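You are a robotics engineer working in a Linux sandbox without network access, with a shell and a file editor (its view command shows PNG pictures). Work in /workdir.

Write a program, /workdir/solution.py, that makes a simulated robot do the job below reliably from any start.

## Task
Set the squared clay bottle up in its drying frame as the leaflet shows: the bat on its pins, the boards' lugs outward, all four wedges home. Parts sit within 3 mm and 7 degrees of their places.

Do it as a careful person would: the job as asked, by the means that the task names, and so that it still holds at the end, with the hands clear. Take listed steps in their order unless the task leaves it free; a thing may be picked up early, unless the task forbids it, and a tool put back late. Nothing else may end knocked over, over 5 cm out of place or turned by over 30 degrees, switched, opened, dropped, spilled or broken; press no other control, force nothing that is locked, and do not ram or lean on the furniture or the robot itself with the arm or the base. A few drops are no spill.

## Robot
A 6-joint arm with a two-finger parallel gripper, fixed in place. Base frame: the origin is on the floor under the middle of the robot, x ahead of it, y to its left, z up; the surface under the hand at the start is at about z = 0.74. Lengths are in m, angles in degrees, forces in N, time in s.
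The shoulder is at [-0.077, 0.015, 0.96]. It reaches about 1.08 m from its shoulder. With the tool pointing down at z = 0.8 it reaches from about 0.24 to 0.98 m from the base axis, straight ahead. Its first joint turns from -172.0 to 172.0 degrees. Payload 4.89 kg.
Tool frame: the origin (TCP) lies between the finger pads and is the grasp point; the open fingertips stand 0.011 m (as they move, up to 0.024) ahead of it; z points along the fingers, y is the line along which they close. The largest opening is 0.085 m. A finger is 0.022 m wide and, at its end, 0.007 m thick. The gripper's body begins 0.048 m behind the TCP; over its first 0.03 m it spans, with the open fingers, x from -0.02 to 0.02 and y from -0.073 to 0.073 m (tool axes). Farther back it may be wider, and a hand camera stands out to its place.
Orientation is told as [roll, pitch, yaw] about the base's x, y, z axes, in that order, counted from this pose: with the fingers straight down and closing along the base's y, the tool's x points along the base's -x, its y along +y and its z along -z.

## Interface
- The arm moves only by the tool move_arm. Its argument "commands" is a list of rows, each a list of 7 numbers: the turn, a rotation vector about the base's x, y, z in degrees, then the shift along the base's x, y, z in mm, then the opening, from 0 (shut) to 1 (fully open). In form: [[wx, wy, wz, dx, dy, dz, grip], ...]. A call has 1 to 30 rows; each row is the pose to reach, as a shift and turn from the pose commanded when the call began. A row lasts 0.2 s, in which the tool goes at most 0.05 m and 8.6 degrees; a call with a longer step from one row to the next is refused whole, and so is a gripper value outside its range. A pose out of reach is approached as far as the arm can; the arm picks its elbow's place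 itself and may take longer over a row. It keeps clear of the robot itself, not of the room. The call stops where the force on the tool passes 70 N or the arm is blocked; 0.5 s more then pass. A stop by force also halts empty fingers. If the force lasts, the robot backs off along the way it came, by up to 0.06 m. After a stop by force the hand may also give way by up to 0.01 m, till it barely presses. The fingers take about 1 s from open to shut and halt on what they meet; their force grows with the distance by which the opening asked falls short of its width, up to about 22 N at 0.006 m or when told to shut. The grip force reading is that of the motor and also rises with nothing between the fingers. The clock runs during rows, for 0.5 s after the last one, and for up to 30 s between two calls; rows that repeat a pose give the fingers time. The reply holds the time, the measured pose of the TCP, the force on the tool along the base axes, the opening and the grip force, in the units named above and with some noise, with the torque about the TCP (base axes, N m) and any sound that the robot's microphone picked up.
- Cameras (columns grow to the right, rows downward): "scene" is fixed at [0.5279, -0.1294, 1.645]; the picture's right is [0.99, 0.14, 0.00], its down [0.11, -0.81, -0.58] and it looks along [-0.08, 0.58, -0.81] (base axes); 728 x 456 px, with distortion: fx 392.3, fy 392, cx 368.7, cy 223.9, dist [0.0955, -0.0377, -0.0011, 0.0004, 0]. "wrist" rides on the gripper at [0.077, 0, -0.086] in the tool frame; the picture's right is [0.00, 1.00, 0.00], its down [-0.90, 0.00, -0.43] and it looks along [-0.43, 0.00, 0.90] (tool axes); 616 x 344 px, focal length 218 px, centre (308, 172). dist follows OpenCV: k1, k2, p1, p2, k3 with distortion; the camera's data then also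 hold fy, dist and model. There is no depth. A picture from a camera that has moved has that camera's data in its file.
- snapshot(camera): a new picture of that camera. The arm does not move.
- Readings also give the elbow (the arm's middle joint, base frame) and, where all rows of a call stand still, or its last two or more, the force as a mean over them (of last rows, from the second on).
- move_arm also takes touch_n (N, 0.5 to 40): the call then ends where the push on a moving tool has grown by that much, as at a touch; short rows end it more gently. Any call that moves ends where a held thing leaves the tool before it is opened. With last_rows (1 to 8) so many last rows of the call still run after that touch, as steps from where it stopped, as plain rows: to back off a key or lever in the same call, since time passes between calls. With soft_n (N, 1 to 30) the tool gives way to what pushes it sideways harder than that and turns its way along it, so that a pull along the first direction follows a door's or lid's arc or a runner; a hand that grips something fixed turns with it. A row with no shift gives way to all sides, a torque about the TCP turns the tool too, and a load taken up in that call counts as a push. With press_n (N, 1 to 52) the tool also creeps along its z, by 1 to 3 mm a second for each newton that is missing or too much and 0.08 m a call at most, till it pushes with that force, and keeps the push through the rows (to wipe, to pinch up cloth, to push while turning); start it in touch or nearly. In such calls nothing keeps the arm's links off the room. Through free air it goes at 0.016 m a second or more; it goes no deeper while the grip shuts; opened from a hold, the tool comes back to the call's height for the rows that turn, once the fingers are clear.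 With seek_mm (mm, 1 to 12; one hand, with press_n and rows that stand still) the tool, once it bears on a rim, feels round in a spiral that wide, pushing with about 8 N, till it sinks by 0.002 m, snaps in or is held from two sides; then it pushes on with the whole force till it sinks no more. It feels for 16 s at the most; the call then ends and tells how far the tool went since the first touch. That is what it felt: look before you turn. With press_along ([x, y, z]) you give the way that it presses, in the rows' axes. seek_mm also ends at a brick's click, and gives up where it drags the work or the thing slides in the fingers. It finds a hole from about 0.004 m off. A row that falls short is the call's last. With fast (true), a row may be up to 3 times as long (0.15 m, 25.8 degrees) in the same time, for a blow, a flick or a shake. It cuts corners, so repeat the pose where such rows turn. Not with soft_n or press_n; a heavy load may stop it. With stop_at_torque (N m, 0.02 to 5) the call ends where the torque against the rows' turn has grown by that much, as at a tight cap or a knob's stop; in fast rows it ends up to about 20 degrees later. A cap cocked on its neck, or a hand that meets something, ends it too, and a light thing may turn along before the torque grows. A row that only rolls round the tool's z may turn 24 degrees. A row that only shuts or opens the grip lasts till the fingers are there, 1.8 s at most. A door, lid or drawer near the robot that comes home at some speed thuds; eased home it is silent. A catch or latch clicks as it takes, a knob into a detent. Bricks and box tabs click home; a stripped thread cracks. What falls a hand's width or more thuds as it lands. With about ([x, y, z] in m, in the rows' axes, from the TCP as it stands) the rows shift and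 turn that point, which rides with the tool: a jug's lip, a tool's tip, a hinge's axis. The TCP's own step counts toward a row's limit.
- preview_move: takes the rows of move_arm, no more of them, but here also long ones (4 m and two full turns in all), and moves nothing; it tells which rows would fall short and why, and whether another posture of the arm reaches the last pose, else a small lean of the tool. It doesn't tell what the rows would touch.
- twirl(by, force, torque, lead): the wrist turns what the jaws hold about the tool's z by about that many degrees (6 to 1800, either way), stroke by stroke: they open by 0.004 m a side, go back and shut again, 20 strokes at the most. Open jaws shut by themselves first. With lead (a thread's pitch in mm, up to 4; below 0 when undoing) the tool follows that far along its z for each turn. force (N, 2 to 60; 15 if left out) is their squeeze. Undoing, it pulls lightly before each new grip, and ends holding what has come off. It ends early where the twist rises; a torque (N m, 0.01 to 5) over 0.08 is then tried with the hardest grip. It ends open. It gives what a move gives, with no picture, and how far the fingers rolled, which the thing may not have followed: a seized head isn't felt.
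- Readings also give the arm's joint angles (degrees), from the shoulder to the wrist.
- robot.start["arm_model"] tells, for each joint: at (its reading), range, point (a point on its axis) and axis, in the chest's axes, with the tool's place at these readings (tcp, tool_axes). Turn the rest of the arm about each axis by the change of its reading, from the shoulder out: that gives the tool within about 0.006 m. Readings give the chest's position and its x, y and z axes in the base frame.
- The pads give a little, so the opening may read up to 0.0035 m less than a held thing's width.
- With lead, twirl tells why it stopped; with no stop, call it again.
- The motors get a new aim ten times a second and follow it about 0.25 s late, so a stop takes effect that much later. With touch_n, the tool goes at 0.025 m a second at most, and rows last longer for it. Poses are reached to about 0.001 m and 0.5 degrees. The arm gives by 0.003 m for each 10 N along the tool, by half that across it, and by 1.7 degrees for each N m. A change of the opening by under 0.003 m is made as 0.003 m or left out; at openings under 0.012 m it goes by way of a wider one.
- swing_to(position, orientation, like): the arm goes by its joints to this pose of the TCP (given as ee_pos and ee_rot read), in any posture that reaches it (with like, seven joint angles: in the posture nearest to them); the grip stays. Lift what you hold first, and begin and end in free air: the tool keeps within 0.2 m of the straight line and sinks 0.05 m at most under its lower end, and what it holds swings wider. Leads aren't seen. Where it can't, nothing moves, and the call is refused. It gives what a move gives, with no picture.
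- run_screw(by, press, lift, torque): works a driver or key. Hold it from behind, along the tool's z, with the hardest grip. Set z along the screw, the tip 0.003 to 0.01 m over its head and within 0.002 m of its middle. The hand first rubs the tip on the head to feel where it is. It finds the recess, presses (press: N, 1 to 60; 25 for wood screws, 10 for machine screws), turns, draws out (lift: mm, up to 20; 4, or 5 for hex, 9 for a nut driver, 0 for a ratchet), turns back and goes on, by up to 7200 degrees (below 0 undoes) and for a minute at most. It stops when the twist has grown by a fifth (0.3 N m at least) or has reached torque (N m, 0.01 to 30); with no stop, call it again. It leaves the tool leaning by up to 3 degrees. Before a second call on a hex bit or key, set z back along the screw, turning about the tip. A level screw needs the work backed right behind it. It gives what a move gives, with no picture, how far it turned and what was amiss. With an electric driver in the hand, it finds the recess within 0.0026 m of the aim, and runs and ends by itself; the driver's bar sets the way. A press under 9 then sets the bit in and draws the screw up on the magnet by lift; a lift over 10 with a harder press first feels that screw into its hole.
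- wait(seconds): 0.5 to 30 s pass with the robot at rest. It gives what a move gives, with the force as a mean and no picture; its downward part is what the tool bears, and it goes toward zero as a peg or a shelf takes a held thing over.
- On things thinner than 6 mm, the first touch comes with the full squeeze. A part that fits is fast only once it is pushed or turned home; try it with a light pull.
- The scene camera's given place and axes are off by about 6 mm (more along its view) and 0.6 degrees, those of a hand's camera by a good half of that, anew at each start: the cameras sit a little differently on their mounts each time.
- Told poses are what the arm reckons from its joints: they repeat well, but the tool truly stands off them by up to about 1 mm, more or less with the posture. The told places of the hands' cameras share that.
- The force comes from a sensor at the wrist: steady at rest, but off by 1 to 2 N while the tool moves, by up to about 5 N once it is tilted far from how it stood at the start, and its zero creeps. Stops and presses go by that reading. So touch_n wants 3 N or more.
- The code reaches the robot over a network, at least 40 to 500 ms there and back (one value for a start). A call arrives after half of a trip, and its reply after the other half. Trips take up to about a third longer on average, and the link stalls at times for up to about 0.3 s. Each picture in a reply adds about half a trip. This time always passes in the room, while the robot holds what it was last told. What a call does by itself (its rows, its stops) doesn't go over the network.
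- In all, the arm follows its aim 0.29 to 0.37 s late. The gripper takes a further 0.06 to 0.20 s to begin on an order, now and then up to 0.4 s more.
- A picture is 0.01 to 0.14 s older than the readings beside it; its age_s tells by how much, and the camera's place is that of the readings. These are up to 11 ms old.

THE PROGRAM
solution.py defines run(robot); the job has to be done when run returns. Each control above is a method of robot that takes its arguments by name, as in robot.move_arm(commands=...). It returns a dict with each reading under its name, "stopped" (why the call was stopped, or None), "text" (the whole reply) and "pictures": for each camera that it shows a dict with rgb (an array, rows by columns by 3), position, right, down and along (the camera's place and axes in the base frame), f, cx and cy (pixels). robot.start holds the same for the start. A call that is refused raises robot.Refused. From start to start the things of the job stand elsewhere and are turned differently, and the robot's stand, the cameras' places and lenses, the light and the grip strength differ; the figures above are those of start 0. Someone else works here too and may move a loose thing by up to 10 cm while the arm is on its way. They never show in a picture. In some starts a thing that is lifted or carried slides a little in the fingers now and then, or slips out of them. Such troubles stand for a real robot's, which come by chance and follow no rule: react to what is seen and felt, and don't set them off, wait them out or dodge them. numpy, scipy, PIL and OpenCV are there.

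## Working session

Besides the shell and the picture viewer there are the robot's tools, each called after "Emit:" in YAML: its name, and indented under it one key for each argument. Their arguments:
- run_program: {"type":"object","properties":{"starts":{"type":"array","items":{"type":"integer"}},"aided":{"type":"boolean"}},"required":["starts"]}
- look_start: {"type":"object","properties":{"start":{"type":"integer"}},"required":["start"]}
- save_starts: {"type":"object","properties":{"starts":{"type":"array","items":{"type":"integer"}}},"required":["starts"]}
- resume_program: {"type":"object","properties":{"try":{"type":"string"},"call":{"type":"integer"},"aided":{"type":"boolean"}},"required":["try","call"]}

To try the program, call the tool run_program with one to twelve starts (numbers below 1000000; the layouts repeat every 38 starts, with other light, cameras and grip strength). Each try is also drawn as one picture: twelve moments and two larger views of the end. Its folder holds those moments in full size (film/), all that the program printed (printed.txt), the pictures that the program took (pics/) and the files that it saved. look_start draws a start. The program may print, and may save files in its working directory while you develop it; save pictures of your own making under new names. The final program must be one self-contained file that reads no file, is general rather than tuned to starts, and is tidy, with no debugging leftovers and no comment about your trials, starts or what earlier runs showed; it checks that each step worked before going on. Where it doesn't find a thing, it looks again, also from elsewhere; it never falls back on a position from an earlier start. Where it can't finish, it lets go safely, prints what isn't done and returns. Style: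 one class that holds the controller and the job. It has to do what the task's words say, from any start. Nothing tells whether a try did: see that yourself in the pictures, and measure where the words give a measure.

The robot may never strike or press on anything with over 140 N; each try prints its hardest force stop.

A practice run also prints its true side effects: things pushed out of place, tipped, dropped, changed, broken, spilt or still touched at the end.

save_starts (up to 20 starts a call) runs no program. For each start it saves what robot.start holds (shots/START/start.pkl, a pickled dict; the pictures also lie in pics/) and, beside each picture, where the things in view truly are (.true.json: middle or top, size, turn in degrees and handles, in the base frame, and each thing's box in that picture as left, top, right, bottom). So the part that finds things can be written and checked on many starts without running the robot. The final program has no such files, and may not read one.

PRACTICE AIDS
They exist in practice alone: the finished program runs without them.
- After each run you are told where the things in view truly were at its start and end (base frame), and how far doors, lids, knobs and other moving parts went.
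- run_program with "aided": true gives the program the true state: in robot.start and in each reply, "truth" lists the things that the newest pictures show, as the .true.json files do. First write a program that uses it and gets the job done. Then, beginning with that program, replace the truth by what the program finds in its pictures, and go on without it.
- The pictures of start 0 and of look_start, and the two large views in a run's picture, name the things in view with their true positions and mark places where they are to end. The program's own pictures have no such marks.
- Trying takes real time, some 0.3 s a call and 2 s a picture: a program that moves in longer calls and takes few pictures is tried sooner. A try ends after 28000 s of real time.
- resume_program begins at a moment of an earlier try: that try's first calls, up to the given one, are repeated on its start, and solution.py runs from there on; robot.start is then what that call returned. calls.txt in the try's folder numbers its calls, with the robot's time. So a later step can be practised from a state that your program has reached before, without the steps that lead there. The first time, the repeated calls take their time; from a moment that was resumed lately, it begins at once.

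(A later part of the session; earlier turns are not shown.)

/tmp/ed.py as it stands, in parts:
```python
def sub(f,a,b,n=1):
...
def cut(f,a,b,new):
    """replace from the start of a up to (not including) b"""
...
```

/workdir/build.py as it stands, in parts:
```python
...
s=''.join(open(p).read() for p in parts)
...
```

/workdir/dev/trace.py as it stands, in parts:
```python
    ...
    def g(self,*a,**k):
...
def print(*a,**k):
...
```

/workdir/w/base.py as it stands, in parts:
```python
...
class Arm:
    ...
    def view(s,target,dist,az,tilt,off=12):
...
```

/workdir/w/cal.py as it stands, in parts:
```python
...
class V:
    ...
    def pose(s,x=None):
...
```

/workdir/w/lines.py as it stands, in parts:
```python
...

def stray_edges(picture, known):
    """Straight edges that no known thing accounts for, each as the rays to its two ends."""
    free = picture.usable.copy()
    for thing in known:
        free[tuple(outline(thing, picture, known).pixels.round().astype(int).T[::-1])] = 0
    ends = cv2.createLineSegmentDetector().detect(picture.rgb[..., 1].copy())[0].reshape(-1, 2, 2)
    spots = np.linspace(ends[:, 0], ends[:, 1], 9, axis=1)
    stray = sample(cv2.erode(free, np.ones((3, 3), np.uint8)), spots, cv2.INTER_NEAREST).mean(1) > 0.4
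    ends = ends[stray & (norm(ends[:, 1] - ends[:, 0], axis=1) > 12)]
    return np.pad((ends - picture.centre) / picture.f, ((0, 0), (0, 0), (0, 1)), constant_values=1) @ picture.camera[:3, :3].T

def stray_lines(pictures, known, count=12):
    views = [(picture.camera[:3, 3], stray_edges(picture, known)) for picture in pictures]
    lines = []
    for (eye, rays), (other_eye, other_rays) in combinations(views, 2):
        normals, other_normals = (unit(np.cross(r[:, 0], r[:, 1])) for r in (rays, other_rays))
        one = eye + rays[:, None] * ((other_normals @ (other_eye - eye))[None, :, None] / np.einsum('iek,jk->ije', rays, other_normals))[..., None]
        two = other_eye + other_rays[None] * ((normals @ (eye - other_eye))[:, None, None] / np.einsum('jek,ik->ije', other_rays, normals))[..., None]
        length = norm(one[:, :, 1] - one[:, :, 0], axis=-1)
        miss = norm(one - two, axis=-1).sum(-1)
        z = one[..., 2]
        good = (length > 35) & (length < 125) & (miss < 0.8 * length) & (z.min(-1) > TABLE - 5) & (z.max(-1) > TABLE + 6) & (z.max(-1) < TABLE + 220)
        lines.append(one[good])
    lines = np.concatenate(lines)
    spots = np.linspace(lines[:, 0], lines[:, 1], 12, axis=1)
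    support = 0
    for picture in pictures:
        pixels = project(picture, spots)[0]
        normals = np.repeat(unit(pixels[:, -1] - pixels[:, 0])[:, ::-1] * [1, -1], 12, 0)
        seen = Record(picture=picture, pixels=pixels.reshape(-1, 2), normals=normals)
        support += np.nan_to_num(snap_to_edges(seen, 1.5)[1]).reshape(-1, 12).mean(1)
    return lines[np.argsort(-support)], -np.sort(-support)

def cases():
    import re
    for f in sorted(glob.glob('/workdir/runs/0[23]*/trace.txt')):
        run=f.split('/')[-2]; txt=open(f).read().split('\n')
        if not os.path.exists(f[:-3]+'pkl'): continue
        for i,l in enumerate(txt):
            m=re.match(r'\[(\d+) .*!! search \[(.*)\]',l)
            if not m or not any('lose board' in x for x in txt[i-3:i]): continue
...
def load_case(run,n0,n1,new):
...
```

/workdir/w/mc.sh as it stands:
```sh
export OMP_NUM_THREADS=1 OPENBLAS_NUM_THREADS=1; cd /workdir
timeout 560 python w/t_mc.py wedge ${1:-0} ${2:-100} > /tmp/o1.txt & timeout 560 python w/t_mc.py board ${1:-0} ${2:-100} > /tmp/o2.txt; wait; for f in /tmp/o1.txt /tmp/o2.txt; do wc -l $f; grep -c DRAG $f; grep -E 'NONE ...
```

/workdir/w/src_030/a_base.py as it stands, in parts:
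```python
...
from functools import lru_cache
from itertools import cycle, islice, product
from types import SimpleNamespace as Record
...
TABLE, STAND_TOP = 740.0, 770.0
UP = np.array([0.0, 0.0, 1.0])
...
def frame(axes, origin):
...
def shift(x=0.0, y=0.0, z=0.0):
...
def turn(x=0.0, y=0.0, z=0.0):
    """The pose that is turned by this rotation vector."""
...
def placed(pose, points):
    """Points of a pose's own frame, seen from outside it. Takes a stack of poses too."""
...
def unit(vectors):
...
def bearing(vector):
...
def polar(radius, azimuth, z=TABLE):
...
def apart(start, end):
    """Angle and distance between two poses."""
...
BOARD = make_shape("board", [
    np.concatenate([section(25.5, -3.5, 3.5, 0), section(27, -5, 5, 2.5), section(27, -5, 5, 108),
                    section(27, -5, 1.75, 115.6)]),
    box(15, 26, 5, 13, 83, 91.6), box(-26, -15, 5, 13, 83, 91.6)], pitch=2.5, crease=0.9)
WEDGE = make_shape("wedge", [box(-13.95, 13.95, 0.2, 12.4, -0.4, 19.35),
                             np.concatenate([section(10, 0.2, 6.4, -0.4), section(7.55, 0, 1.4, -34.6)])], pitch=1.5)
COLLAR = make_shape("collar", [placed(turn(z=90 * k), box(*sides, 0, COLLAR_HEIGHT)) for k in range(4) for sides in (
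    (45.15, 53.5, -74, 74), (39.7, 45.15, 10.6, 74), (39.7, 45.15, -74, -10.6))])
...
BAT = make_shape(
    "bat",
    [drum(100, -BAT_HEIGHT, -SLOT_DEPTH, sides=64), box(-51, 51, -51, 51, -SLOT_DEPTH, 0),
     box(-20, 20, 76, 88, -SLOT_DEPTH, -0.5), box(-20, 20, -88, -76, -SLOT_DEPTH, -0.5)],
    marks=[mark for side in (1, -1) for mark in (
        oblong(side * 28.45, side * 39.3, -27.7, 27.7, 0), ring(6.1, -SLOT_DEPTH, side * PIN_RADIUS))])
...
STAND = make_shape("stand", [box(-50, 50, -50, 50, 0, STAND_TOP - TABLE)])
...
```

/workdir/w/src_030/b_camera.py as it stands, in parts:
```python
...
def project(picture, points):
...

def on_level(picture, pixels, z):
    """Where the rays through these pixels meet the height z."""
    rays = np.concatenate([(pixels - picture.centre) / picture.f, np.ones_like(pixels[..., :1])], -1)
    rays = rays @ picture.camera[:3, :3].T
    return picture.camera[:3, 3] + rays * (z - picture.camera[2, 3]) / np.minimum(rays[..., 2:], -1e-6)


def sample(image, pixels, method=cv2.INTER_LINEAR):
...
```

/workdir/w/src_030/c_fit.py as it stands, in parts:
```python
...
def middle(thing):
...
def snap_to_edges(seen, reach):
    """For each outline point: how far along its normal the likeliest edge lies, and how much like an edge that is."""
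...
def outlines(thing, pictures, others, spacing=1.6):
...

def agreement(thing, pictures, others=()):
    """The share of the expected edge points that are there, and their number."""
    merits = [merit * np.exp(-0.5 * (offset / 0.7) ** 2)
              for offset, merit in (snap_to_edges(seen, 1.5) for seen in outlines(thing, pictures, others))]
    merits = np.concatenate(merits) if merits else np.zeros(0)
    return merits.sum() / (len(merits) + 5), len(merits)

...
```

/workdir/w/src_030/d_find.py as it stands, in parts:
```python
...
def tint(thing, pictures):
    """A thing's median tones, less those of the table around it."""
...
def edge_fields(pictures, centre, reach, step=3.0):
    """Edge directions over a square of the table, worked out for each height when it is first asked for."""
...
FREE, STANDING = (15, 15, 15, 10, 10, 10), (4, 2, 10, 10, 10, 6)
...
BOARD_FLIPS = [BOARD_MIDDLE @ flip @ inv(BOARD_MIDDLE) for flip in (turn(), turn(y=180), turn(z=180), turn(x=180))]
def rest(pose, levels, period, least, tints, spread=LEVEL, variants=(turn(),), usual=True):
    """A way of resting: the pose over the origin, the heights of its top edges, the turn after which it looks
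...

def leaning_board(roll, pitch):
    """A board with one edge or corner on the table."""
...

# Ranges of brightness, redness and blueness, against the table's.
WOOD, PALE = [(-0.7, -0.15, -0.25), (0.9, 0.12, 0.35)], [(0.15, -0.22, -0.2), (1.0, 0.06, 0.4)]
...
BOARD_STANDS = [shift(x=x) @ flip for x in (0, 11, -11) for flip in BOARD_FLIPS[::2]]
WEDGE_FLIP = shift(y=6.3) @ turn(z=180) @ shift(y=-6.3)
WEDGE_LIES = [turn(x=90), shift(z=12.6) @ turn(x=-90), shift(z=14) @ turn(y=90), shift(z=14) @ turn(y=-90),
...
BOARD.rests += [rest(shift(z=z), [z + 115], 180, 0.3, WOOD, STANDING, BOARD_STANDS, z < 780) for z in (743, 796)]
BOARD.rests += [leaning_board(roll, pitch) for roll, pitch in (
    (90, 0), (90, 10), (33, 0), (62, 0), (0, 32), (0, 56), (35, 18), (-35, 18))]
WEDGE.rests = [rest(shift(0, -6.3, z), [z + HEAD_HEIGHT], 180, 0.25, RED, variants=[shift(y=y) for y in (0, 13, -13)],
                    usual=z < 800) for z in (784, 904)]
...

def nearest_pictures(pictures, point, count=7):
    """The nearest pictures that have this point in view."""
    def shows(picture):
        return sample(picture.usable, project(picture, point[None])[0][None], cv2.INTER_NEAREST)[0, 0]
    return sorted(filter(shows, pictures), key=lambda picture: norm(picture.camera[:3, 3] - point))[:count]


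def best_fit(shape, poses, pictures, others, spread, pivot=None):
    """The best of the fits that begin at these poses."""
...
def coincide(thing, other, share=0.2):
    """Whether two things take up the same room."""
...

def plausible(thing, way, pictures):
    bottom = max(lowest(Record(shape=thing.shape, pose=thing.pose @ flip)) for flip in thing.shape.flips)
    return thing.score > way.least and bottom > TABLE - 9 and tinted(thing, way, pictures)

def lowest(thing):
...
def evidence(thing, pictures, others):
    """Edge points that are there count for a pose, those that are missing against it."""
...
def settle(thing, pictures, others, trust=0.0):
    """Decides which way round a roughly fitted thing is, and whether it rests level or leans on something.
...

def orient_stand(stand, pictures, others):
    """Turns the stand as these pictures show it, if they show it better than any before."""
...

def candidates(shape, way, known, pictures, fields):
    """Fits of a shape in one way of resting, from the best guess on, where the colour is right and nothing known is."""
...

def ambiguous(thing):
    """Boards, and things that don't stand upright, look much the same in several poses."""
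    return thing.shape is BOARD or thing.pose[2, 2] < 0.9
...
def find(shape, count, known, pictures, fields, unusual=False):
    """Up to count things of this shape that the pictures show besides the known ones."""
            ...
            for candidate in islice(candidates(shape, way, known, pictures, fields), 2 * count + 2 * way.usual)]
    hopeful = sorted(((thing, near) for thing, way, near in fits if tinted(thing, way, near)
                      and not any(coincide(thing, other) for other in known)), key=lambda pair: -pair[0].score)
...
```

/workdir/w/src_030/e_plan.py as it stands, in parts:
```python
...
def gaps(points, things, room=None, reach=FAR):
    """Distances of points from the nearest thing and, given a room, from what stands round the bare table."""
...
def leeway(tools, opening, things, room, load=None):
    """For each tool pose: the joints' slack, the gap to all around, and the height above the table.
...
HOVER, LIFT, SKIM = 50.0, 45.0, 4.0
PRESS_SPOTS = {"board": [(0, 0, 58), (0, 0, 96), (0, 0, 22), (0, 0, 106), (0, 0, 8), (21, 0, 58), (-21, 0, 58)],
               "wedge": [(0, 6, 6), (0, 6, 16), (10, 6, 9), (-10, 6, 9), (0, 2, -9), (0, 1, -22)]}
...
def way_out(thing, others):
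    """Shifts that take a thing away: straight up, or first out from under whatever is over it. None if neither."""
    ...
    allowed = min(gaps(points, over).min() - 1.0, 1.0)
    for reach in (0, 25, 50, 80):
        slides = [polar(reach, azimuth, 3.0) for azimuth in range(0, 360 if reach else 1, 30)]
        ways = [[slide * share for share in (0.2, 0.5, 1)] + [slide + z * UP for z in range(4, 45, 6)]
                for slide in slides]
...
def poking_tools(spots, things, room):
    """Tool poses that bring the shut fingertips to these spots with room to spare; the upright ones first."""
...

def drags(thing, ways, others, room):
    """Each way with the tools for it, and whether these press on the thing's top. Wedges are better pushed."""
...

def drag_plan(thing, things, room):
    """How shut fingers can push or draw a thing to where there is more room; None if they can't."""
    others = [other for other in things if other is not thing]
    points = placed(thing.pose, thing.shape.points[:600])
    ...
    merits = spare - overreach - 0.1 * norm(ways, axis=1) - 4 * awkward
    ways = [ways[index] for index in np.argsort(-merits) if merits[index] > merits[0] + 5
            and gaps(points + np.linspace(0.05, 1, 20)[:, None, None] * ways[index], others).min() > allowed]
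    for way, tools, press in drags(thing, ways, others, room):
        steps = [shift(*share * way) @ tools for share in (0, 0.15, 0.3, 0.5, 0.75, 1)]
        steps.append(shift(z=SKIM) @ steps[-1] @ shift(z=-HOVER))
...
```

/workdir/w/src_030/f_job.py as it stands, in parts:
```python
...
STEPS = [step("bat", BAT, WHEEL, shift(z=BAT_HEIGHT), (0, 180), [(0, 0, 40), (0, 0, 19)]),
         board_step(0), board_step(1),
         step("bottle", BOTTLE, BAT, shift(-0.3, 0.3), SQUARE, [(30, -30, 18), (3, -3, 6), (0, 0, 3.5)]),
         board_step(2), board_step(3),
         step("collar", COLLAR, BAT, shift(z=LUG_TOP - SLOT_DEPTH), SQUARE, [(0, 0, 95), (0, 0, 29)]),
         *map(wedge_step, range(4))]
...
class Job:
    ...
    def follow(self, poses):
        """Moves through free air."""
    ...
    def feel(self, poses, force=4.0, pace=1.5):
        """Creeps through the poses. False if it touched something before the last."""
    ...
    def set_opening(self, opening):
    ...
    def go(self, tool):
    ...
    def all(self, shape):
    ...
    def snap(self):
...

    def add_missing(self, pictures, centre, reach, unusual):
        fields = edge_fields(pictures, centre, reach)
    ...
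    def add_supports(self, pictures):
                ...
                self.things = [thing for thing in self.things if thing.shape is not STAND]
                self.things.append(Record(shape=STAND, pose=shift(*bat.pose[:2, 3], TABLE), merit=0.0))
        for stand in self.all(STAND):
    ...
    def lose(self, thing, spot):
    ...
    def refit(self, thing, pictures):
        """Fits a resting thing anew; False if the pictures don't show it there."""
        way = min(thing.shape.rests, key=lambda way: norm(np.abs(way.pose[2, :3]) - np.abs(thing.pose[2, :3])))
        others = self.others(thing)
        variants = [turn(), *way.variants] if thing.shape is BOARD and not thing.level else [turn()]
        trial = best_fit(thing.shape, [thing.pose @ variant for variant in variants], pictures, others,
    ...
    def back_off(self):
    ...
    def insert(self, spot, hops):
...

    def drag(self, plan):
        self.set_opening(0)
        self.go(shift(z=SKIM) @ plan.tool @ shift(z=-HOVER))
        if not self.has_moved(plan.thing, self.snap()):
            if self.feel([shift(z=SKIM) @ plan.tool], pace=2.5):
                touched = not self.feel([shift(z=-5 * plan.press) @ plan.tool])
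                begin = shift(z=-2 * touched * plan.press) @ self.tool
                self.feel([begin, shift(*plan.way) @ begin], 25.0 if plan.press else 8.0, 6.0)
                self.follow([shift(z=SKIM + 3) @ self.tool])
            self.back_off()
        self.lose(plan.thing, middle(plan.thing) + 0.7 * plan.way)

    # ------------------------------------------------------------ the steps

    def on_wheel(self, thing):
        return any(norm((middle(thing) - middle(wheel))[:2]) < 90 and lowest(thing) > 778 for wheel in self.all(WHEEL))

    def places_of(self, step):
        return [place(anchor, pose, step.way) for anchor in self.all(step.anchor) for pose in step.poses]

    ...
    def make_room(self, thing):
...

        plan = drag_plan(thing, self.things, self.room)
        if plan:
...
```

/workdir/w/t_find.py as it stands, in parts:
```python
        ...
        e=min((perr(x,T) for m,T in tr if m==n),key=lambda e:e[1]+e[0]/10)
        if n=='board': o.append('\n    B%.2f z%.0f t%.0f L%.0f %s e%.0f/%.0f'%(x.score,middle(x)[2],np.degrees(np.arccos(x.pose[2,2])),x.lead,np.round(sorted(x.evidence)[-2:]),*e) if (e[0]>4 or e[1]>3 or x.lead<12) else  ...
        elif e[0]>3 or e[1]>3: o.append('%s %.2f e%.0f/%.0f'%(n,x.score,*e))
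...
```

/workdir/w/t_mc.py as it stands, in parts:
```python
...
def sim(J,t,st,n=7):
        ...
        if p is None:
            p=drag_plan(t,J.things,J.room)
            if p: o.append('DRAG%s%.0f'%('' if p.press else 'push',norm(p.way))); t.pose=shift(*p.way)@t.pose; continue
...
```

```bash
cd /workdir && python - <<'EOF'
import sys; sys.path.insert(0,'w')
from ed import *
sub('src/a_base.py','from itertools import cycle, islice, product','from itertools import combinations, cycle, islice, product')
sub('src/b_camera.py','''def on_level(picture, pixels, z):
    """Where the rays through these pixels meet the height z."""
    rays = np.concatenate([(pixels - picture.centre) / picture.f, np.ones_like(pixels[..., :1])], -1)
    rays = rays @ picture.camera[:3, :3].T
''','''def rays_through(picture, pixels):
    rays = np.concatenate([(pixels - picture.centre) / picture.f, np.ones_like(pixels[..., :1])], -1)
    return rays @ picture.camera[:3, :3].T


def on_level(picture, pixels, z):
    """Where the rays through these pixels meet the height z."""
    rays = rays_through(picture, pixels)
''')
sub('src/c_fit.py','''def agreement(thing, pictures, others=()):
    """The share of the expected edge points that are there, and their number."""
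    merits = [merit * np.exp(-0.5 * (offset / 0.7) ** 2)
              for offset, merit in (snap_to_edges(seen, 1.5) for seen in outlines(thing, pictures, others))]
''','''def agreement(thing, pictures, others=(), slack=1.0):
    """The share of the expected edge points that are there, and their number."""
    found = (snap_to_edges(seen, 1.5 * slack) for seen in outlines(thing, pictures, others, 1.6 * slack))
    merits = [merit * np.exp(-0.5 * (offset / (0.7 * slack)) ** 2) for offset, merit in found]
''')
sub('src/d_find.py','''def ambiguous(thing):
''','''def stray_edges(picture, known):
    """The straight edges in a picture that no known thing accounts for, each as the rays to its two ends."""
    free = picture.usable.copy()
    for seen in (outline(thing, picture, known) for thing in known):
        free[tuple(seen.pixels.round().astype(int).T[::-1])] = 0
    ends = cv2.createLineSegmentDetector().detect(picture.rgb[..., 1].copy())[0].reshape(-1, 2, 2)
    spots = np.linspace(ends[:, 0], ends[:, 1], 9, axis=1)
    stray = sample(cv2.erode(free, np.ones((3, 3), np.uint8)), spots, cv2.INTER_NEAREST).mean(1) > 0.4
    return rays_through(picture, ends[stray & (norm(ends[:, 1] - ends[:, 0], axis=1) > 12)])


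def stray_lines(pictures, known):
    """The ends of those stray edges above the table on which two pictures agree; the clearest first."""
    def meet(eye, rays, other_eye, other_rays):
        normals = np.cross(other_rays[:, 0], other_rays[:, 1])
        depths = (normals @ (other_eye - eye))[:, None] / np.einsum("iek,jk->ije", rays, normals)
        return eye + rays[:, None] * depths[..., None]

    def clearness(ends, picture):
        pixels = project(picture, np.linspace(*ends, 12))[0]
        normals = unit(np.gradient(pixels, axis=0))[:, ::-1] * [1, -1]
        return snap_to_edges(Record(picture=picture, pixels=pixels, normals=normals), 1.5)[1].mean()

    lines = []
    for one, other in combinations([(picture.camera[:3, 3], stray_edges(picture, known)) for picture in pictures], 2):
        ends, other_ends = meet(*one, *other), meet(*other, *one).swapaxes(0, 1)
        length, top = norm(ends[:, :, 1] - ends[:, :, 0], axis=2), ends[..., 2].max(2)
        lines += list(ends[(length > 35) & (length < 125) & (norm(ends - other_ends, axis=3).sum(2) < 0.8 * length)
                           & (ends[..., 2].min(2) > TABLE - 5) & (top > TABLE + 6) & (top < TABLE + 220)])
    return sorted(lines, key=lambda ends: -sum(
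        clearness(ends, picture) for picture in nearest_pictures(pictures, ends, 4)))


def boards_along(lines, known, pictures):
    """Fits of boards in whatever pose, each with one of its edges on one of these lines."""
    tried = []
    for ends in lines:
        if all(norm(ends.mean(0) - spot) > 12 for spot in tried):
            tried.append(ends.mean(0))
            near = nearest_pictures(pictures, ends, 4)
            edges = BOARD_EDGES[:4 if norm(ends[1] - ends[0]) < 62 else 2]
            starts = [frame(Rotation.align_vectors(end - begin, UP)[0].as_matrix(), begin)
                      for begin, end in (ends, ends[::-1])]
            trials = [Record(shape=BOARD, pose=start @ turn(z=roll) @ inv(edge))
                      for start, roll, edge in product(starts, range(0, 360, 15), edges)]
            trials = [trial for trial in trials if lowest(trial) > TABLE - 16]
            trials.sort(key=lambda trial: -agreement(trial, near, known, 2.5)[0])
            poses = [trial.pose @ flip for trial in trials[:2] for flip in BOARD_FLIPS]
            if poses:
                yield best_fit(BOARD, poses, near, known, FREE), ANY_POSE, near


def ambiguous(thing):
''')
sub('src/d_find.py','''def nearest_pictures(pictures, point, count=7):
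    """The nearest pictures that have this point in view."""
    def shows(picture):
        return sample(picture.usable, project(picture, point[None])[0][None], cv2.INTER_NEAREST)[0, 0]
    return sorted(filter(shows, pictures), key=lambda picture: norm(picture.camera[:3, 3] - point))[:count]
''','''def nearest_pictures(pictures, points, count=7):
    """The nearest pictures that have this point, or these, in view."""
    def shows(picture):
        return sample(picture.usable, project(picture, points)[0].reshape(1, -1, 2), cv2.INTER_NEAREST).all()
    return sorted(filter(shows, pictures), key=lambda picture: norm(picture.camera[:3, 3] - points))[:count]
''')
sub('src/d_find.py','''WEDGE_FLIP = shift''','''BOARD_EDGES = [shift(-27, y) @ turn(y=angle) for angle in (0, 90) for y in (5, -5)]
ANY_POSE = Record(least=0.42, tints=np.array(WOOD), spread=FREE)
WEDGE_FLIP = shift''')
EOF
python build.py log trace; cat > w/t_lines.py <<'EOF'
import sys; sys.path.insert(0,'/workdir/w')
from lines import cases,load_case
from tv import *
part=int(sys.argv[1])
for i,(run,n0,n1,spot,ok,new) in enumerate(cases()):
    if i%2!=part: continue
    P,K=load_case(run,n0,n1,new); t=time.time()
    if len(P)<2: continue
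    out=['%.2f/%.0f%s'%(b.score,norm(middle(b)-ok[0]),'' if plausible(b,w,near) else 'x') for b,w,near in islice(boards_along(stray_lines(P,K),K,P),6)]
    print(run[:3],run[9:],n0,ok[1][:16],' '.join(out),'%.0fs'%(time.time()-t),flush=True)
EOF
export OMP_NUM_THREADS=1; (timeout 550 python w/t_lines.py 0 > /tmp/a.txt 2>&1 &  timeout 550 python w/t_lines.py 1 > /tmp/b.txt 2>&1; wait); sort /tmp/a.txt /tmp/b.txt
```

```text
2055 lines
021 16 328 0.63 L67 t84  0.70/10x 0.70/10x 0.68/11x 0.70/11x 0.71/10x 0.21/152x 3s
021 17 212 0.72 L100 t84  0.73/1 0.40/410x 0.73/1 0.73/1 0.72/0 0.38/466x 3s
021 17 291 0.76 L104 t84  0.76/1 0.76/1 0.76/1 0.76/1 0.76/1 0.28/243x 3s
023 0 90 0.63 L50 t90  0.73/8 0.73/8 0.42/565x 0.73/8 0.73/8 0.45/514 3s
023 13 286 0.63 L69 t90  0.72/8 0.72/8 0.72/8 0.72/8 0.71/8 0.28/147x 3s
023 15 101 0.72 L110 t84  0.74/0 0.74/0 0.74/0 0.74/0 0.27/464x 0.18/141x 3s
023 15 205 0.27 L8 t6~  0.32/158x 0.32/134x 0.33/115x 0.33/344x 0.56/137 0.36/644x 4s
023 15 217 0.32 L4 t15~  0.20/394x 0.33/319x 0.23/399x 0.25/374x 0.32/323x 0.25/401x 4s
023 15 364 0.60 L12 t78~  0.69/8 0.69/8 0.69/8 0.68/96 0.69/8 0.68/96 3s
023 15 376 0.40 L21 t165~  0.29/244x 0.26/348x 0.23/442x 0.26/623x 0.33/279x 0.28/433x 3s
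023 15 388 0.62 L45 t90  0.48/276x 0.40/359x 0.69/9 0.19/350x 0.34/467x 0.33/333x 5s
023 15 418 0.48 L30 t97~  0.53/9 0.53/9 0.26/470x 0.53/9 0.25/453x 0.53/9 4s
023 7 278 0.68 L61 t84  0.71/0 0.71/0 0.71/0 0.71/0 0.24/392x 0.25/144x 3s
024 26 324 0.71 L13 t98~  0.71/1 0.71/1 0.20/421x 0.16/404x 0.38/390x 0.21/421x 3s
025 29 133 0.59 L81 t90  0.68/9 0.68/9 0.68/9 0.68/9 0.68/9 0.68/9 3s
025 29 154 0.57 L57 t90  0.64/9 0.64/9 0.64/9 0.64/9 0.30/291x 0.34/200x 3s
025 32 176 0.53 L21 t84  0.33/681x 0.37/602x 0.40/637x 0.29/655x 0.47/596 0.55/3 2s
025 32 230 0.65 L39 t96~, b 0.60/86 0.70/8 0.39/34x 0.29/424x 0.70/8 0.70/8 3s
027 138 316 0.66 L97 t84  0.66/0 0.66/0 0.66/0 0.66/0 0.24/191x 0.25/242x 4s
027 138 334 0.79 L97 t84  0.79/1 0.79/1 0.79/1 0.79/1 0.79/1 0.37/490x 3s
027 239 343 0.57 L74 t90  0.63/8 0.63/8 0.63/8 0.63/8 0.63/8 0.43/302 3s
027 239 361 0.51 L37 t90  0.76/8 0.76/8 0.76/8 0.76/8 0.76/8 0.76/8 3s
027 542 291 0.57 L46 t0  0.34/435x 0.36/1x 0.43/392 0.59/1 0.21/290x 0.32/360x 3s
027 542 312 0.63 L13 t13~  0.63/1 0.63/1 0.29/513x 0.37/390x 0.20/450x 0.38/8x 3s
027 643 239 0.59 L25 t90  0.36/928x 0.43/844 0.61/1335 0.32/953x 0.45/866 0.48/925 2s
028 239 343 0.56 L76 t90  0.63/8 0.63/8 0.63/8 0.63/8 0.29/224x 0.44/302x 2s
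028 239 361 0.68 L57 t90  0.74/8 0.74/8 0.74/8 0.74/8 0.74/8 0.12/99x 2s
028 441 296 0.60 L45 t59~  0.61/9 0.61/9 0.61/9 0.61/9 0.61/9 0.19/100x 5s
029 2001 308 0.74 L111 t84  0.75/1 0.75/1 0.75/1 0.75/1 0.42/545x 0.26/579x 3s
029 2001 361 0.61 L22 t90~  0.61/1 0.21/511x 0.26/482x 0.20/428x 0.35/403x 0.21/459x 2s
029 2002 77 0.63 L12 t90~  0.62/1 0.36/333x 0.62/1 0.62/1 0.22/354x 0.39/337x 3s
029 2004 367 0.65 L116 t84  0.66/1 0.66/1 0.66/1 0.66/1 0.27/152x 0.55/127 4s
029 2004 417 0.46 L2 t169~  0.56/1 0.22/381x 0.23/405x 0.16/252x 0.56/1 0.17/460x 3s
029 2005 324 0.66 L75 t84  0.66/1 0.66/1 0.66/1 0.32/101x 0.32/184x 0.26/168x 5s
029 2006 172 0.68 L139 t84  0.68/1 0.68/1 0.68/1 0.68/1 0.42/521x 0.30/596x 2s
029 2006 361 0.68 L143 t84  0.69/1 0.69/1 0.69/1 0.69/1 0.34/630x 0.28/309x 3s
030 2007 321 0.57 L45 t0  0.57/1 0.33/483x 0.32/430x 0.57/1 0.39/393x 0.57/1 3s
030 2008 148 0.70 L109 t84  0.71/0 0.71/0 0.71/0 0.71/0 0.27/456x 0.71/0 3s
030 2008 268 0.69 L74 t84  0.69/0 0.69/0 0.69/0 0.69/0 0.20/192x 0.79/101x 3s
030 2008 386 0.62 L38 t91~  0.65/9 0.65/9 0.65/9 0.65/9 0.38/523x 0.27/470x 4s
030 2008 441 0.63 L20 t91~  0.72/9 0.30/499x 0.72/9 0.72/9 0.49/433 0.43/413 3s
030 2008 477 0.65 L2 t93~  0.68/1 0.68/1 0.53/214 0.53/153 0.17/151x 0.23/81x 6s
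030 2009 312 0.66 L71 t90  0.72/8 0.72/8 0.72/8 0.72/8 0.72/8 0.39/365x 3s
030 2009 71 0.79 L92 t84  0.80/1 0.80/1 0.80/1 0.80/1 0.16/196x 0.16/448x 4s
030 2010 162 0.63 L15 t77~  0.63/0 0.30/460x 0.63/0 0.63/0 0.24/414x 0.33/547x 4s
030 2010 352 0.71 L24 t66~  0.71/0 0.71/0 0.71/0 0.71/0 0.22/530x 0.24/500x 3s
030 2010 387 0.63 L132 t71~  0.63/0 0.21/309x 0.63/0 0.63/0 0.63/0 0.18/126x 3s
030 2011 327 missed 0.32/540x 0.67/1 0.67/1 0.67/1 0.67/1 0.39/124x 7s
030 2012 260 0.54 L40 t0  0.24/461x 0.23/469x 0.35/479x 0.54/1 0.27/487x 0.21/452x 3s
030 2012 288 0.70 L74 t84  0.71/1 0.39/677x 0.71/1 0.71/1 0.40/91x 0.71/1 3s
030 2012 340 0.63 L12 t92~  0.12/592x 0.16/595x 0.16/599x 0.17/570x 0.33/537x 0.33/705x 3s
030 2012 470 0.45 L13 t91~  0.56/117 0.52/7 0.18/263x 0.45/3 0.28/228x 0.23/251x 4s
030 2012 495 0.52 L61 t91~  0.59/121 0.34/54x 0.48/122 0.24/214x 0.46/13 0.25/5x 5s
```

```bash
cd /workdir && python - <<'EOF'
import sys; sys.path.insert(0,'w')
from ed import *
sub('src/d_find.py','''    hopeful = sorted(''','''    if unusual and shape is BOARD:
        lines = [ends for ends in stray_lines(pictures, known)
                 if (fields.grid[0, 0] < ends)[:, :2].all() and (ends < fields.grid[-1, -1])[:, :2].all()]
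        fits += islice(boards_along(lines, known, pictures), 7 * count)
    hopeful = sorted(''')
sub('src/d_find.py','''ANY_POSE = Record(least=0.42, tints=np.array(WOOD), spread=FREE)
''','''ANY_POSE = rest(None, [], 360, 0.42, [WOOD[0], np.maximum(WOOD[1], PALE[1])], FREE, BOARD_FLIPS[::2])
''')
EOF
python build.py log trace; cat > w/t_lines.py <<'EOF'
import sys; sys.path.insert(0,'/workdir/w')
from lines import cases,load_case
from tv import *
part=int(sys.argv[1]); BOARD.rests=BOARD.rests[:6]
for i,(run,n0,n1,spot,ok,new) in enumerate(cases()):
    if i%2!=part: continue
    P,K=load_case(run,n0,n1,new); t=time.time()
    if len(P)<2: continue
    out=[]
    for b in find(BOARD,4-sum(k.shape is BOARD for k in K),K,P,edge_fields(P,spot,190),True):
        settle(b,nearest_pictures(P,middle(b)),K); out.append('%.2f/%.0f'%(b.score,norm(middle(b)-ok[0])))
    if not(len(out)==1 and int(out[0].split('/')[1])<3): print(run[:3],run[9:],n0,ok[1][:16],'|',' '.join(out),'off spot %.0f'%np.abs(ok[0]-spot)[:2].max(),'%.0fs'%(time.time()-t),flush=True)
print('done',i)
EOF
export OMP_NUM_THREADS=1; (timeout 570 python w/t_lines.py 0 > /tmp/a.txt 2>&1 &  timeout 570 python w/t_lines.py 1 > /tmp/b.txt 2>&1; wait); sort /tmp/a.txt /tmp/b.txt
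```

```text
2059 lines
021 16 328 0.63 L67 t84  | 0.26/197 off spot 2 6s
023 15 205 0.27 L8 t6~  | 0.56/137 off spot 132 9s
023 15 217 0.32 L4 t15~  | 0.45/332 off spot 327 8s
023 15 376 0.40 L21 t165~  | 0.32/180 off spot 193 17s
025 32 230 0.65 L39 t96~, b | 0.60/11 0.57/86 off spot 31 12s
027 643 239 0.59 L25 t90  | 0.42/922 off spot 983 6s
030 2012 340 0.63 L12 t92~  |  off spot 188 20s
030 2012 470 0.45 L13 t91~  | 0.52/7 off spot 36 12s
030 2012 495 0.52 L61 t91~  | 0.46/5 off spot 47 12s
done 60
done 60
```

```bash
cd /workdir && cat > w/t_x.py <<'EOF'
import sys; sys.path.insert(0,'/workdir/w')
from lines import cases,load_case
from tv import *
for run,n0,n1,spot,ok,new in cases():
    if (run,n0) in (('021_start16',328),('025_start32',230)):
        P,K=load_case(run,n0,n1,new); print(run,new,[ (k.shape.name,middle(k).round()) for k in K if k.shape is BOARD])
        for b,w,near in islice(boards_along(stray_lines(P,K),K,P),4):
            print('%.2f'%b.score,middle(b),b.pose[2,:3],tint(b,near),[round(lowest(Record(shape=BOARD,pose=b.pose@f)),1) for f in BOARD.flips],plausible(b,w,near),[o.shape.name for o in K if coincide(b,o)])
        print('flat'); w=BOARD.rests[0]
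        for b,w,near in islice(candidates(BOARD,w,K,P,edge_fields(P,spot,190)),4):
            print('%.2f'%b.score,middle(b),b.pose[2,:3],tint(b,near),[round(lowest(Record(shape=BOARD,pose=b.pose@f)),1) for f in BOARD.flips],plausible(b,w,near))
EOF
python w/t_x.py
```

```text
021_start16 [('board', array([900, 385, 746]))] [('board', array([456., 453., 852.])), ('board', array([456., 507., 852.])), ('board', array([509., 507., 851.]))]
0.70 [904.02 387.22 737.2 ] [-0.18 -0.98  0.01] [ 0.49 -0.08  0.15] [np.float64(724.0), np.float64(723.4), np.float64(730.8), np.float64(730.8)] False []
0.70 [904.18 387.27 736.87] [-0.19 -0.98  0.01] [ 0.49 -0.08  0.16] [np.float64(723.4), np.float64(722.9), np.float64(730.4), np.float64(730.4)] False []
0.68 [905.86 385.91 736.49] [ 0.41 -0.91 -0.02] [ 0.5  -0.08  0.19] [np.float64(717.1), np.float64(718.0), np.float64(723.7), np.float64(723.7)] False []
0.70 [904.32 387.37 736.48] [-0.19 -0.98  0.01] [ 0.49 -0.08  0.16] [np.float64(722.9), np.float64(722.5), np.float64(730.0), np.float64(730.0)] False []
flat
0.69 [904.19 385.74 737.63] [ 0.19 -0.98 -0.04] [ 0.5  -0.08  0.18] [np.float64(722.7), np.float64(724.9), np.float64(729.5), np.float64(729.6)] False
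0.36 [875.75 349.24 751.78] [-0.01 -1.    0.  ] [-0.   -0.04  0.09] [np.float64(742.5), np.float64(742.4), np.float64(750.4), np.float64(750.4)] False
0.31 [870.5  410.35 746.34] [-0.04 -0.96  0.26] [ 0.46 -0.07  0.15] [np.float64(729.9), np.float64(727.9), np.float64(729.9), np.float64(729.3)] False
0.32 [779.29 303.76 761.18] [ 0.02 -0.99  0.1 ] [ 0.13 -0.01  0.06] [np.float64(754.0), np.float64(748.3), np.float64(754.0), np.float64(753.8)] False
025_start32 [('board', array([812,  56, 757])), ('board', array([847, 134, 746]))] [('board', array([508., 436., 852.])), ('board', array([524.,  60., 746.]))]
0.60 [847.14 134.03 748.5 ] [-0.03 -0.99 -0.12] [ 0.42 -0.05  0.06] [np.float64(735.0), np.float64(740.4), np.float64(740.1), np.float64(740.4)] True []
0.70 [812.06  56.86 749.21] [-0.05 -0.99  0.09] [ 0.48 -0.06  0.1 ] [np.float64(741.3), np.float64(735.9), np.float64(741.8), np.float64(741.6)] True []
0.39 [838.25  77.57 752.79] [-0.05 -0.99  0.1 ] [ 0.43 -0.05  0.09] [np.float64(744.8), np.float64(739.2), np.float64(744.8), np.float64(744.6)] False []
0.29 [1175.72  273.43  765.68] [-0.8  -0.6   0.04] [ 0.1  -0.02  0.05] [np.float64(740.6), np.float64(738.2), np.float64(741.3), np.float64(741.2)] False []
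flat
0.68 [812.31  57.02 749.23] [ 0.05 -0.99 -0.1 ] [ 0.48 -0.06  0.11] [np.float64(735.6), np.float64(741.3), np.float64(741.0), np.float64(741.3)] True
0.60 [847.14 134.03 748.51] [-0.03 -0.99 -0.12] [ 0.42 -0.05  0.06] [np.float64(735.0), np.float64(740.4), np.float64(740.1), np.float64(740.4)] True
0.37 [789.17  38.81 746.42] [ 0.05 -0.99 -0.1 ] [ 0.45 -0.05  0.09] [np.float64(732.8), np.float64(738.4), np.float64(738.2), np.float64(738.4)] False
0.35 [889.21 169.72 755.65] [-0.03 -0.99 -0.16] [ 0.36 -0.06  0.1 ] [np.float64(740.7), np.float64(745.1), np.float64(744.8), np.float64(745.1)] False
```

```bash
cd /workdir && python - <<'EOF'
import sys; sys.path.insert(0,'w')
from ed import *
cut('src/d_find.py','def leaning_board(','# Ranges of brightness','')
cut('src/d_find.py','BOARD.rests += [leaning_board','WEDGE.rests = ','')
sub('src/d_find.py','bottom > TABLE - 9 and','bottom > TABLE - max(9.0, 20 * thing.score) and')
sub('src/d_find.py','''def plausible(thing''','''def way_of(thing):
    """The way of resting that is most like a thing's."""
    def unlike(way):
        return norm(np.abs(way.pose[2, :3]) - np.abs(thing.pose[2, :3]))
    way = min(thing.shape.rests, key=unlike)
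    return ANY_POSE if thing.shape is BOARD and unlike(way) > 0.3 else way


def plausible(thing''')
sub('src/f_job.py','''        way = min(thing.shape.rests, key=lambda way: norm(np.abs(way.pose[2, :3]) - np.abs(thing.pose[2, :3])))
        others = self.others(thing)
''','''        way, others = way_of(thing), self.others(thing)
''')
EOF
python build.py log trace; cat > w/t_x.py <<'EOF'
import sys; sys.path.insert(0,'/workdir/w')
from st import *
J=load('w/case_2007_445.pkl'); t=J.all(COLLAR)[0]; O=J.others(t)
pts=placed(t.pose,t.shape.points[:600]); over=[o for o in O if o.shape.name in ("wheel", "board", "bottle")]
print('gap now',gaps(pts,over).min(),'out',way_out(t,O))
for z in range(0,90,6): print(z,[(o.shape.name[:3],round(gaps(pts+[0,0,z],[o]).min(),1)) for o in over if gaps(pts+[0,0,z],[o]).min()<3])
tools=t.pose@np.array([g.tool for g in COLLAR.grasps])
f=leeway([[T@shift(z=-b) for b in (0,10,25,50)] for T in tools],25,O,J.room); print(f.gap.min(1),f.slack.min(1))
EOF
python w/t_x.py
```

```text
2056 lines
gap now 0.37195721844926055 out None
0 [('bot', np.float64(0.4)), ('boa', np.float64(0.6)), ('boa', np.float64(1.1)), ('boa', np.float64(0.6))]
6 []
12 []
18 []
24 [('bot', np.float64(0.8))]
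30 [('bot', np.float64(-1.1))]
36 [('bot', np.float64(1.1))]
42 []
48 []
54 []
60 []
66 []
72 []
78 []
84 []
[12.44 12.44 15.34 15.34 16.14 16.14  1.34  1.34 15.93 15.93 -2.28 -2.28 16.59 16.59 25.96 25.96] [29.75 29.75 21.72 15.64 17.82 17.82  2.11 26.71 24.57 24.57 30.22 11.02 23.96 23.96  4.61 17.23]
```

```bash
cd /workdir && python - <<'EOF'
import sys; sys.path.insert(0,'w')
from ed import *
sub('src/e_plan.py','''    for reach in (0, 25, 50, 80):
        slides = [polar(reach, azimuth, 3.0) for azimuth in range(0, 360 if reach else 1, 30)]
''','''    for reach, rise in ((0, 3), (6, 20), (14, 20), (25, 3), (25, 20), (50, 3), (80, 3)):
        slides = [polar(reach, azimuth, rise) for azimuth in range(0, 360 if reach else 1, 30)]
''')
cut('src/e_plan.py','def drags(','def drag_plan(','''def pushes(thing, ways, others, room):
    """Each way with the tools that push a thing along it from behind."""
    points = placed(thing.pose, thing.shape.points[:600]) - middle(thing)
    for way in ways[:20]:
        ahead, left = unit(way), np.cross(UP, unit(way))
        lanes = [(aside, points[np.abs(points @ left - aside) < 10]) for aside in (0, 8, -8, 17, -17)]
        spots = [middle(thing) * [1, 1, 0] + aside * left + ((lane @ ahead).min() - 16) * ahead
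                 for aside, lane in lanes if len(lane) > 12]
        yield way, poking_tools(np.reshape(spots, (-1, 3)) + (lowest(thing) + 3) * UP, others + [thing], room), False


def drags(thing, ways, others, room):
    """Each way with the tools that press on a thing's top to draw it along."""
    spots = placed(thing.pose, np.array(PRESS_SPOTS.get(thing.shape.name, [thing.shape.middle]), float))
    columns = spots[:, None] + np.arange(60, -15, -0.25)[:, None] * UP
    tools = poking_tools(columns[np.arange(len(spots)), (gaps(columns, [thing]) < 0).argmax(1)], others, room)
    for way in ways:
        yield way, tools, True


''')
sub('src/e_plan.py','''def drag_plan(thing, things, room):
    """How shut fingers can push or draw a thing to where there is more room; None if they can't."""
''','''def drag_plan(thing, things, room, attempt):
    """How shut fingers can push or draw a thing to where there is more room; None if they can't.
    Only a flat board is better drawn than pushed. Each attempt leans to other ways."""
''')
sub('src/e_plan.py','''    ways = [ways[index] for index in np.argsort(-merits) if merits[index] > merits[0] + 5
''','''    leanings = np.random.default_rng(attempt).normal(0, min(4 * attempt, 20), len(ways))
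    ways = [ways[index] for index in np.argsort(leanings - merits) if merits[index] > merits[0] + 5
''')
sub('src/e_plan.py','''    for way, tools, press in drags(thing, ways, others, room):
''','''    kinds = (drags, pushes) if thing.shape is BOARD and abs(thing.pose[2, 1]) > 0.85 else (pushes, drags)
    for way, tools, press in (option for kind in kinds for option in kind(thing, ways, others, room)):
''')
sub('src/f_job.py','plan = drag_plan(thing, self.things, self.room)','plan = drag_plan(thing, self.things, self.room, self.tries)')
cut('src/f_job.py','    def drag(self, plan):','    # ------------------------------------------------------------ the steps','''    def drag(self, plan):
        """Pushes or draws a thing along with shut fingers. Afterwards it has to be looked for."""
        self.set_opening(0)
        self.go(shift(z=SKIM) @ plan.tool @ shift(z=-HOVER))
        if self.has_moved(plan.thing, self.snap()):
            raise InterruptedError(f"the {plan.thing.shape.name} has been moved")
        touched = not self.feel([shift(z=SKIM) @ plan.tool], pace=2.5) \\
            or not self.feel([shift(z=-5 * plan.press) @ plan.tool])
        begin = shift(z=-2 * touched * plan.press) @ self.tool
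        arrived = apart(begin, plan.tool)[1] < (15 if plan.press else 3)
        if arrived:
            self.feel([begin, shift(*plan.way) @ begin], 25.0 if plan.press else 8.0, 6.0)
            self.follow([shift(z=SKIM + 3) @ self.tool])
        self.back_off()
        self.lose(plan.thing, middle(plan.thing) + 0.7 * arrived * plan.way)
        if not arrived:
            raise InterruptedError("the fingers met something on their way in")

''')
cut('src/d_find.py','def orient_stand(','def candidates(','''def follow_stand(stand, pictures, others):
    """Turns or shifts the stand if these pictures clearly speak for that."""
    moves = [turn(z=yaw) for yaw in range(0, 90, 10)] + [shift(*polar(17, side, 0)) for side in range(0, 360, 45)]
    trial = best_fit(STAND, [stand.pose @ move for move in moves], pictures, others, (0.1, 0.1, 5, 3, 3, 0.2))
    if trial.score > 0.3 and evidence(trial, pictures, others) > evidence(stand, pictures, others) + 12:
        stand.pose = trial.pose


''')
sub('src/f_job.py','pose=shift(*bat.pose[:2, 3], TABLE), merit=0.0))','pose=shift(*bat.pose[:2, 3], TABLE)))')
sub('src/f_job.py','orient_stand(stand','follow_stand(stand')
sub('w/t_mc.py','drag_plan(t,J.things,J.room)','drag_plan(t,J.things,J.room,J.tries)')
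EOF
python build.py log trace; cat > w/t_x.py <<'EOF'
import sys; sys.path.insert(0,'/workdir/w')
from t_mc import *
for f,sh,at,st in (('2007_445',COLLAR,(432,502,907),6),('2009_963',WEDGE,(274,689,754),10),('2009_989',WEDGE,(274,689,754),10),('2012_1179',BOARD,(611,527,768),5)):
    J=load('w/case_%s.pkl'%f); t=min(J.all(sh),key=lambda t:norm(middle(t)-at)); t0=time.time()
    if sh is not COLLAR:
        for a in (1,2,3):
            p=drag_plan(t,J.things,J.room,a); print('  ',p and (p.way.round(),p.press,(p.tool@shift(z=24))[:3,3].round(),p.tool[:3,2]),'%.0fs'%(time.time()-t0))
    print(f,sim(J,t,STEPS[st]),'%.0fs'%(time.time()-t0))
EOF
python w/t_x.py
```

```text
2072 lines
2007_445 ['bat/slide'] 0s
   (array([-120.,    0.,    0.]), False, array([318., 661., 745.]), array([ 0.04, -0.25, -0.97])) 9s
   (array([-120.,    0.,    0.]), False, array([318., 661., 745.]), array([ 0.04, -0.25, -0.97])) 18s
   (array([-170.,    0.,    0.]), False, array([314., 661., 745.]), array([-0.04, -0.25, -0.97])) 25s
2009_963 ['DRAGpush120', 'table', 'wedge rack', 'collar'] 35s
   (array([-120.,    0.,    0.]), False, array([316., 663., 744.]), array([-0.04, -0.25, -0.97])) 5s
   (array([-120.,    0.,    0.]), False, array([316., 663., 744.]), array([-0.04, -0.25, -0.97])) 11s
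   (array([-170.,    0.,    0.]), False, array([316., 663., 744.]), array([-0.04, -0.25, -0.97])) 14s
2009_989 ['DRAGpush120', 'DRAGpush170', 'NONE'] 20s
   (array([-14.,  79.,   0.]), False, array([636., 462., 751.]), array([-0.6 ,  0.51, -0.62])) 17s
   (array([-14.,  79.,   0.]), False, array([636., 462., 751.]), array([-0.6 ,  0.51, -0.62])) 38s
   (array([-7., 39.,  0.]), False, array([636., 462., 751.]), array([-0.6 ,  0.51, -0.62])) 59s
2012_1179 ['DRAGpush80', 'DRAGpush170', 'board rack', 'bat'] 84s
```

```bash
cd /workdir && cat > w/t_stand.py <<'EOF'
"""replays the stand's tracking over the logged pictures of aided runs"""
import sys; sys.path.insert(0,'/workdir/w')
from tv import *
import tv
for d in sys.argv[1:]:
    run=os.path.basename(d); d,L,T=trace(run); tru={}; cur=None
    for i,(n,kw,r) in enumerate(L):
        if not isinstance(r,str):
            for t in r.get('truth') or []:
                if t['name']=='bat rest': cur=(np.array(t['centre'][:2])*1e3,t['yaw'])
        tru[i]=cur
    ns=sorted(T); groups=[]
    for n in ns:
        if T[n]['by'] in('refit','add_missing'):
            if groups and T[groups[-1][-1]]['by']==T[n]['by'] and ns[ns.index(n)-1]==groups[-1][-1]: groups[-1].append(n)
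            else: groups.append([n])
    stand=None; out=[]; t0=time.time()
    for g in groups:
        K=tpic(run,g[-1])[1]; S=[k for k in K if k.shape is STAND]; K=[k for k in K if k.shape is not STAND]
        if not S: continue
        bat=[k for k in K if k.shape is BAT]
        if stand is None or (bat and abs(bat[0].pose[2,3]-797)<3): stand=Record(shape=STAND,pose=shift(*S[0].pose[:3,3]))
        P=nearest_pictures([tpic(run,n)[0] for n in g],middle(stand),3); old=stand.pose
        follow_stand(stand,P,K); tr=tru[g[-1]] or tru[len(L)-1]
        def err(p): return '%.0f/%.0f'%(norm(p[:2,3]-tr[0]),abs((bearing(p[:,0])-tr[1]+45)%90-45))
        if old is not stand.pose: out.append('%d:%s(was %s)'%(g[-1],err(stand.pose),err(S[0].pose)))
    print(run,' '.join(out),'end',err(stand.pose),'%.0fs'%(time.time()-t0),flush=True); tv._c.clear()
EOF
export OMP_NUM_THREADS=1; (python w/t_stand.py runs/029_* > /tmp/a.txt 2>&1 & python w/t_stand.py runs/030_* > /tmp/b.txt 2>&1; wait); cat /tmp/a.txt /tmp/b.txt | cut -c1-260
```

```text
029_start2001 93:3/0(was 1/30) 189:2/0(was 3/0) 495:0/1(was 2/0) end 0/1 3s
029_start2002 64:3/0(was 1/34) 92:2/1(was 2/0) 194:1/0(was 1/0) end 1/0 3s
029_start2003 97:3/0(was 0/41) 160:1/0(was 3/0) 190:0/1(was 1/0) end 0/1 7s
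029_start2004 47:1/1(was 1/1) 232:0/0(was 1/1) 325:18/6(was 0/0) 358:1/0(was 0/0) 408:17/6(was 1/0) 473:2/0(was 1/0) 492:1/0(was 1/0) 731:1/0(was 1/0) 753:1/0(was 1/0) 852:2/1(was 1/0) end 2/1 8s
029_start2005 60:1/2(was 1/1) 216:1/0(was 1/1) 312:1/0(was 1/0) 330:0/0(was 1/0) 600:0/0(was 0/0) 696:1/0(was 0/0) end 1/0 8s
029_start2006 53:0/0(was 0/0) 312:19/0(was 0/0) 346:0/1(was 0/0) 558:1/0(was 0/0) 598:1/0(was 0/0) end 1/0 6s
030_start2007 53:1/0(was 1/0) 62:1/0(was 1/0) 388:1/0(was 1/0) 449:0/0(was 1/0) end 0/0 4s
030_start2008 93:5/0(was 1/27) 135:3/1(was 5/0) 156:0/1(was 0/0) 723:1/1(was 0/0) 750:1/1(was 0/0) end 1/1 7s
030_start2009 77:1/2(was 1/2) 388:1/0(was 1/2) 406:0/0(was 0/0) 481:2/1(was 0/0) 509:0/1(was 0/1) 603:1/0(was 1/0) 655:1/0(was 1/0) 840:1/0(was 1/0) 896:1/0(was 1/0) 963:0/0(was 1/0) 977:0/0(was 5/0) 1003:1/0(was 22/3) 1057:1/0(was 22/3) end 1/0 14s
030_start2010 63:4/1(was 1/24) 413:1/0(was 4/1) 658:0/0(was 0/0) end 0/0 5s
030_start2011 94:1/1(was 1/25) 314:1/26(was 1/1) 334:1/0(was 1/0) end 1/0 4s
030_start2012 93:1/1(was 1/38) 294:1/0(was 1/0) 689:13/5(was 1/0) 702:2/1(was 1/0) 946:14/5(was 1/0) 959:1/1(was 1/0) 1021:14/4(was 1/0) 1034:1/1(was 1/0) 1046:13/4(was 1/0) 1059:1/1(was 1/0) 1146:13/5(was 1/0) 1159:1/1(was 1/0) end 1/1 23s
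```

```bash
cd /workdir && sed -i "s/out.append('%d:%s(was %s)'%(g\[-1\],err(stand.pose),err(S\[0\].pose)))/o=Record(shape=STAND,pose=old); big=apart(old,stand.pose); (big[0]>3 or big[1]>4) and out.append('%d:%s[s%.2f<%.2f e%.0f<%.0f]'%(g[-1],err(stand.pose),agreement(stand,P,K)[0],agreement(o,P,K)[0],evidence(stand,P,K),evidence(o,P,K)))/" w/t_stand.py; export OMP_NUM_THREADS=1; (python w/t_stand.py runs/029_* > /tmp/a.txt 2>&1 & python w/t_stand.py runs/030_* > /tmp/b.txt 2>&1; wait); cat /tmp/a.txt /tmp/b.txt | cut -c1-300
```

```text
029_start2001 93:3/0[s0.58<0.11 e49<-7] 495:0/1[s0.66<0.53 e80<65] end 0/1 3s
029_start2002 64:3/0[s0.75<0.16 e42<-1] 194:1/0[s0.54<0.41 e190<141] end 1/0 3s
029_start2003 97:3/0[s0.57<0.10 e53<-11] 190:0/1[s0.56<0.44 e172<135] end 0/1 7s
029_start2004 47:1/1[s0.51<0.06 e78<-29] 325:18/6[s0.70<0.09 e14<-4] 358:1/0[s0.55<0.06 e131<-51] 408:17/6[s0.75<0.08 e14<-4] 473:2/0[s0.55<0.04 e54<-23] end 2/1 8s
029_start2005 60:1/2[s0.46<0.14 e13<0] 216:1/0[s0.65<0.47 e118<74] 330:0/0[s0.67<0.54 e116<95] 696:1/0[s0.67<0.62 e211<197] end 1/0 8s
029_start2006 53:0/0[s0.62<0.05 e164<-53] 312:19/0[s0.81<0.41 e23<8] 346:0/1[s0.73<0.04 e94<-27] 558:1/0[s0.60<0.52 e157<130] 598:1/0[s0.62<0.56 e148<136] end 1/0 6s
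030_start2007 53:1/0[s0.61<0.06 e162<-53] 449:0/0[s0.67<0.63 e186<169] end 0/0 4s
030_start2008 93:5/0[s0.55<0.10 e40<-8] 750:1/1[s0.62<0.58 e275<259] end 1/1 7s
030_start2009 77:1/2[s0.53<0.07 e80<-29] 406:0/0[s0.58<0.50 e140<112] 509:0/1[s0.55<0.43 e172<119] 603:1/0[s0.62<0.57 e197<183] 655:1/0[s0.56<0.53 e248<230] 840:1/0[s0.59<0.41 e98<72] 963:0/0[s0.58<0.51 e237<208] 977:0/0[s0.58<0.34 e231<96] 1003:1/0[s0.58<0.15 e249<-5] end 1/0 14s
030_start2010 63:4/1[s0.70<0.14 e56<-2] 658:0/0[s0.63<0.58 e299<280] end 0/0 5s
030_start2011 94:1/1[s0.72<0.16 e50<-2] 314:1/26[s0.79<0.43 e21<8] 334:1/0[s0.62<0.10 e98<-18] end 1/0 4s
030_start2012 93:1/1[s0.49<0.12 e17<-3] 689:13/5[s0.69<0.29 e18<5] 702:2/1[s0.56<0.12 e63<-10] 946:14/5[s0.70<0.30 e18<6] 959:1/1[s0.57<0.16 e68<-3] 1021:14/4[s0.71<0.25 e18<5] 1034:1/1[s0.58<0.18 e69<2] 1046:13/4[s0.65<0.30 e18<5] 1059:1/1[s0.60<0.17 e72<2] 1146:13/5[s0.70<0.27 e19<5] 1159:1/1[s0.5
```

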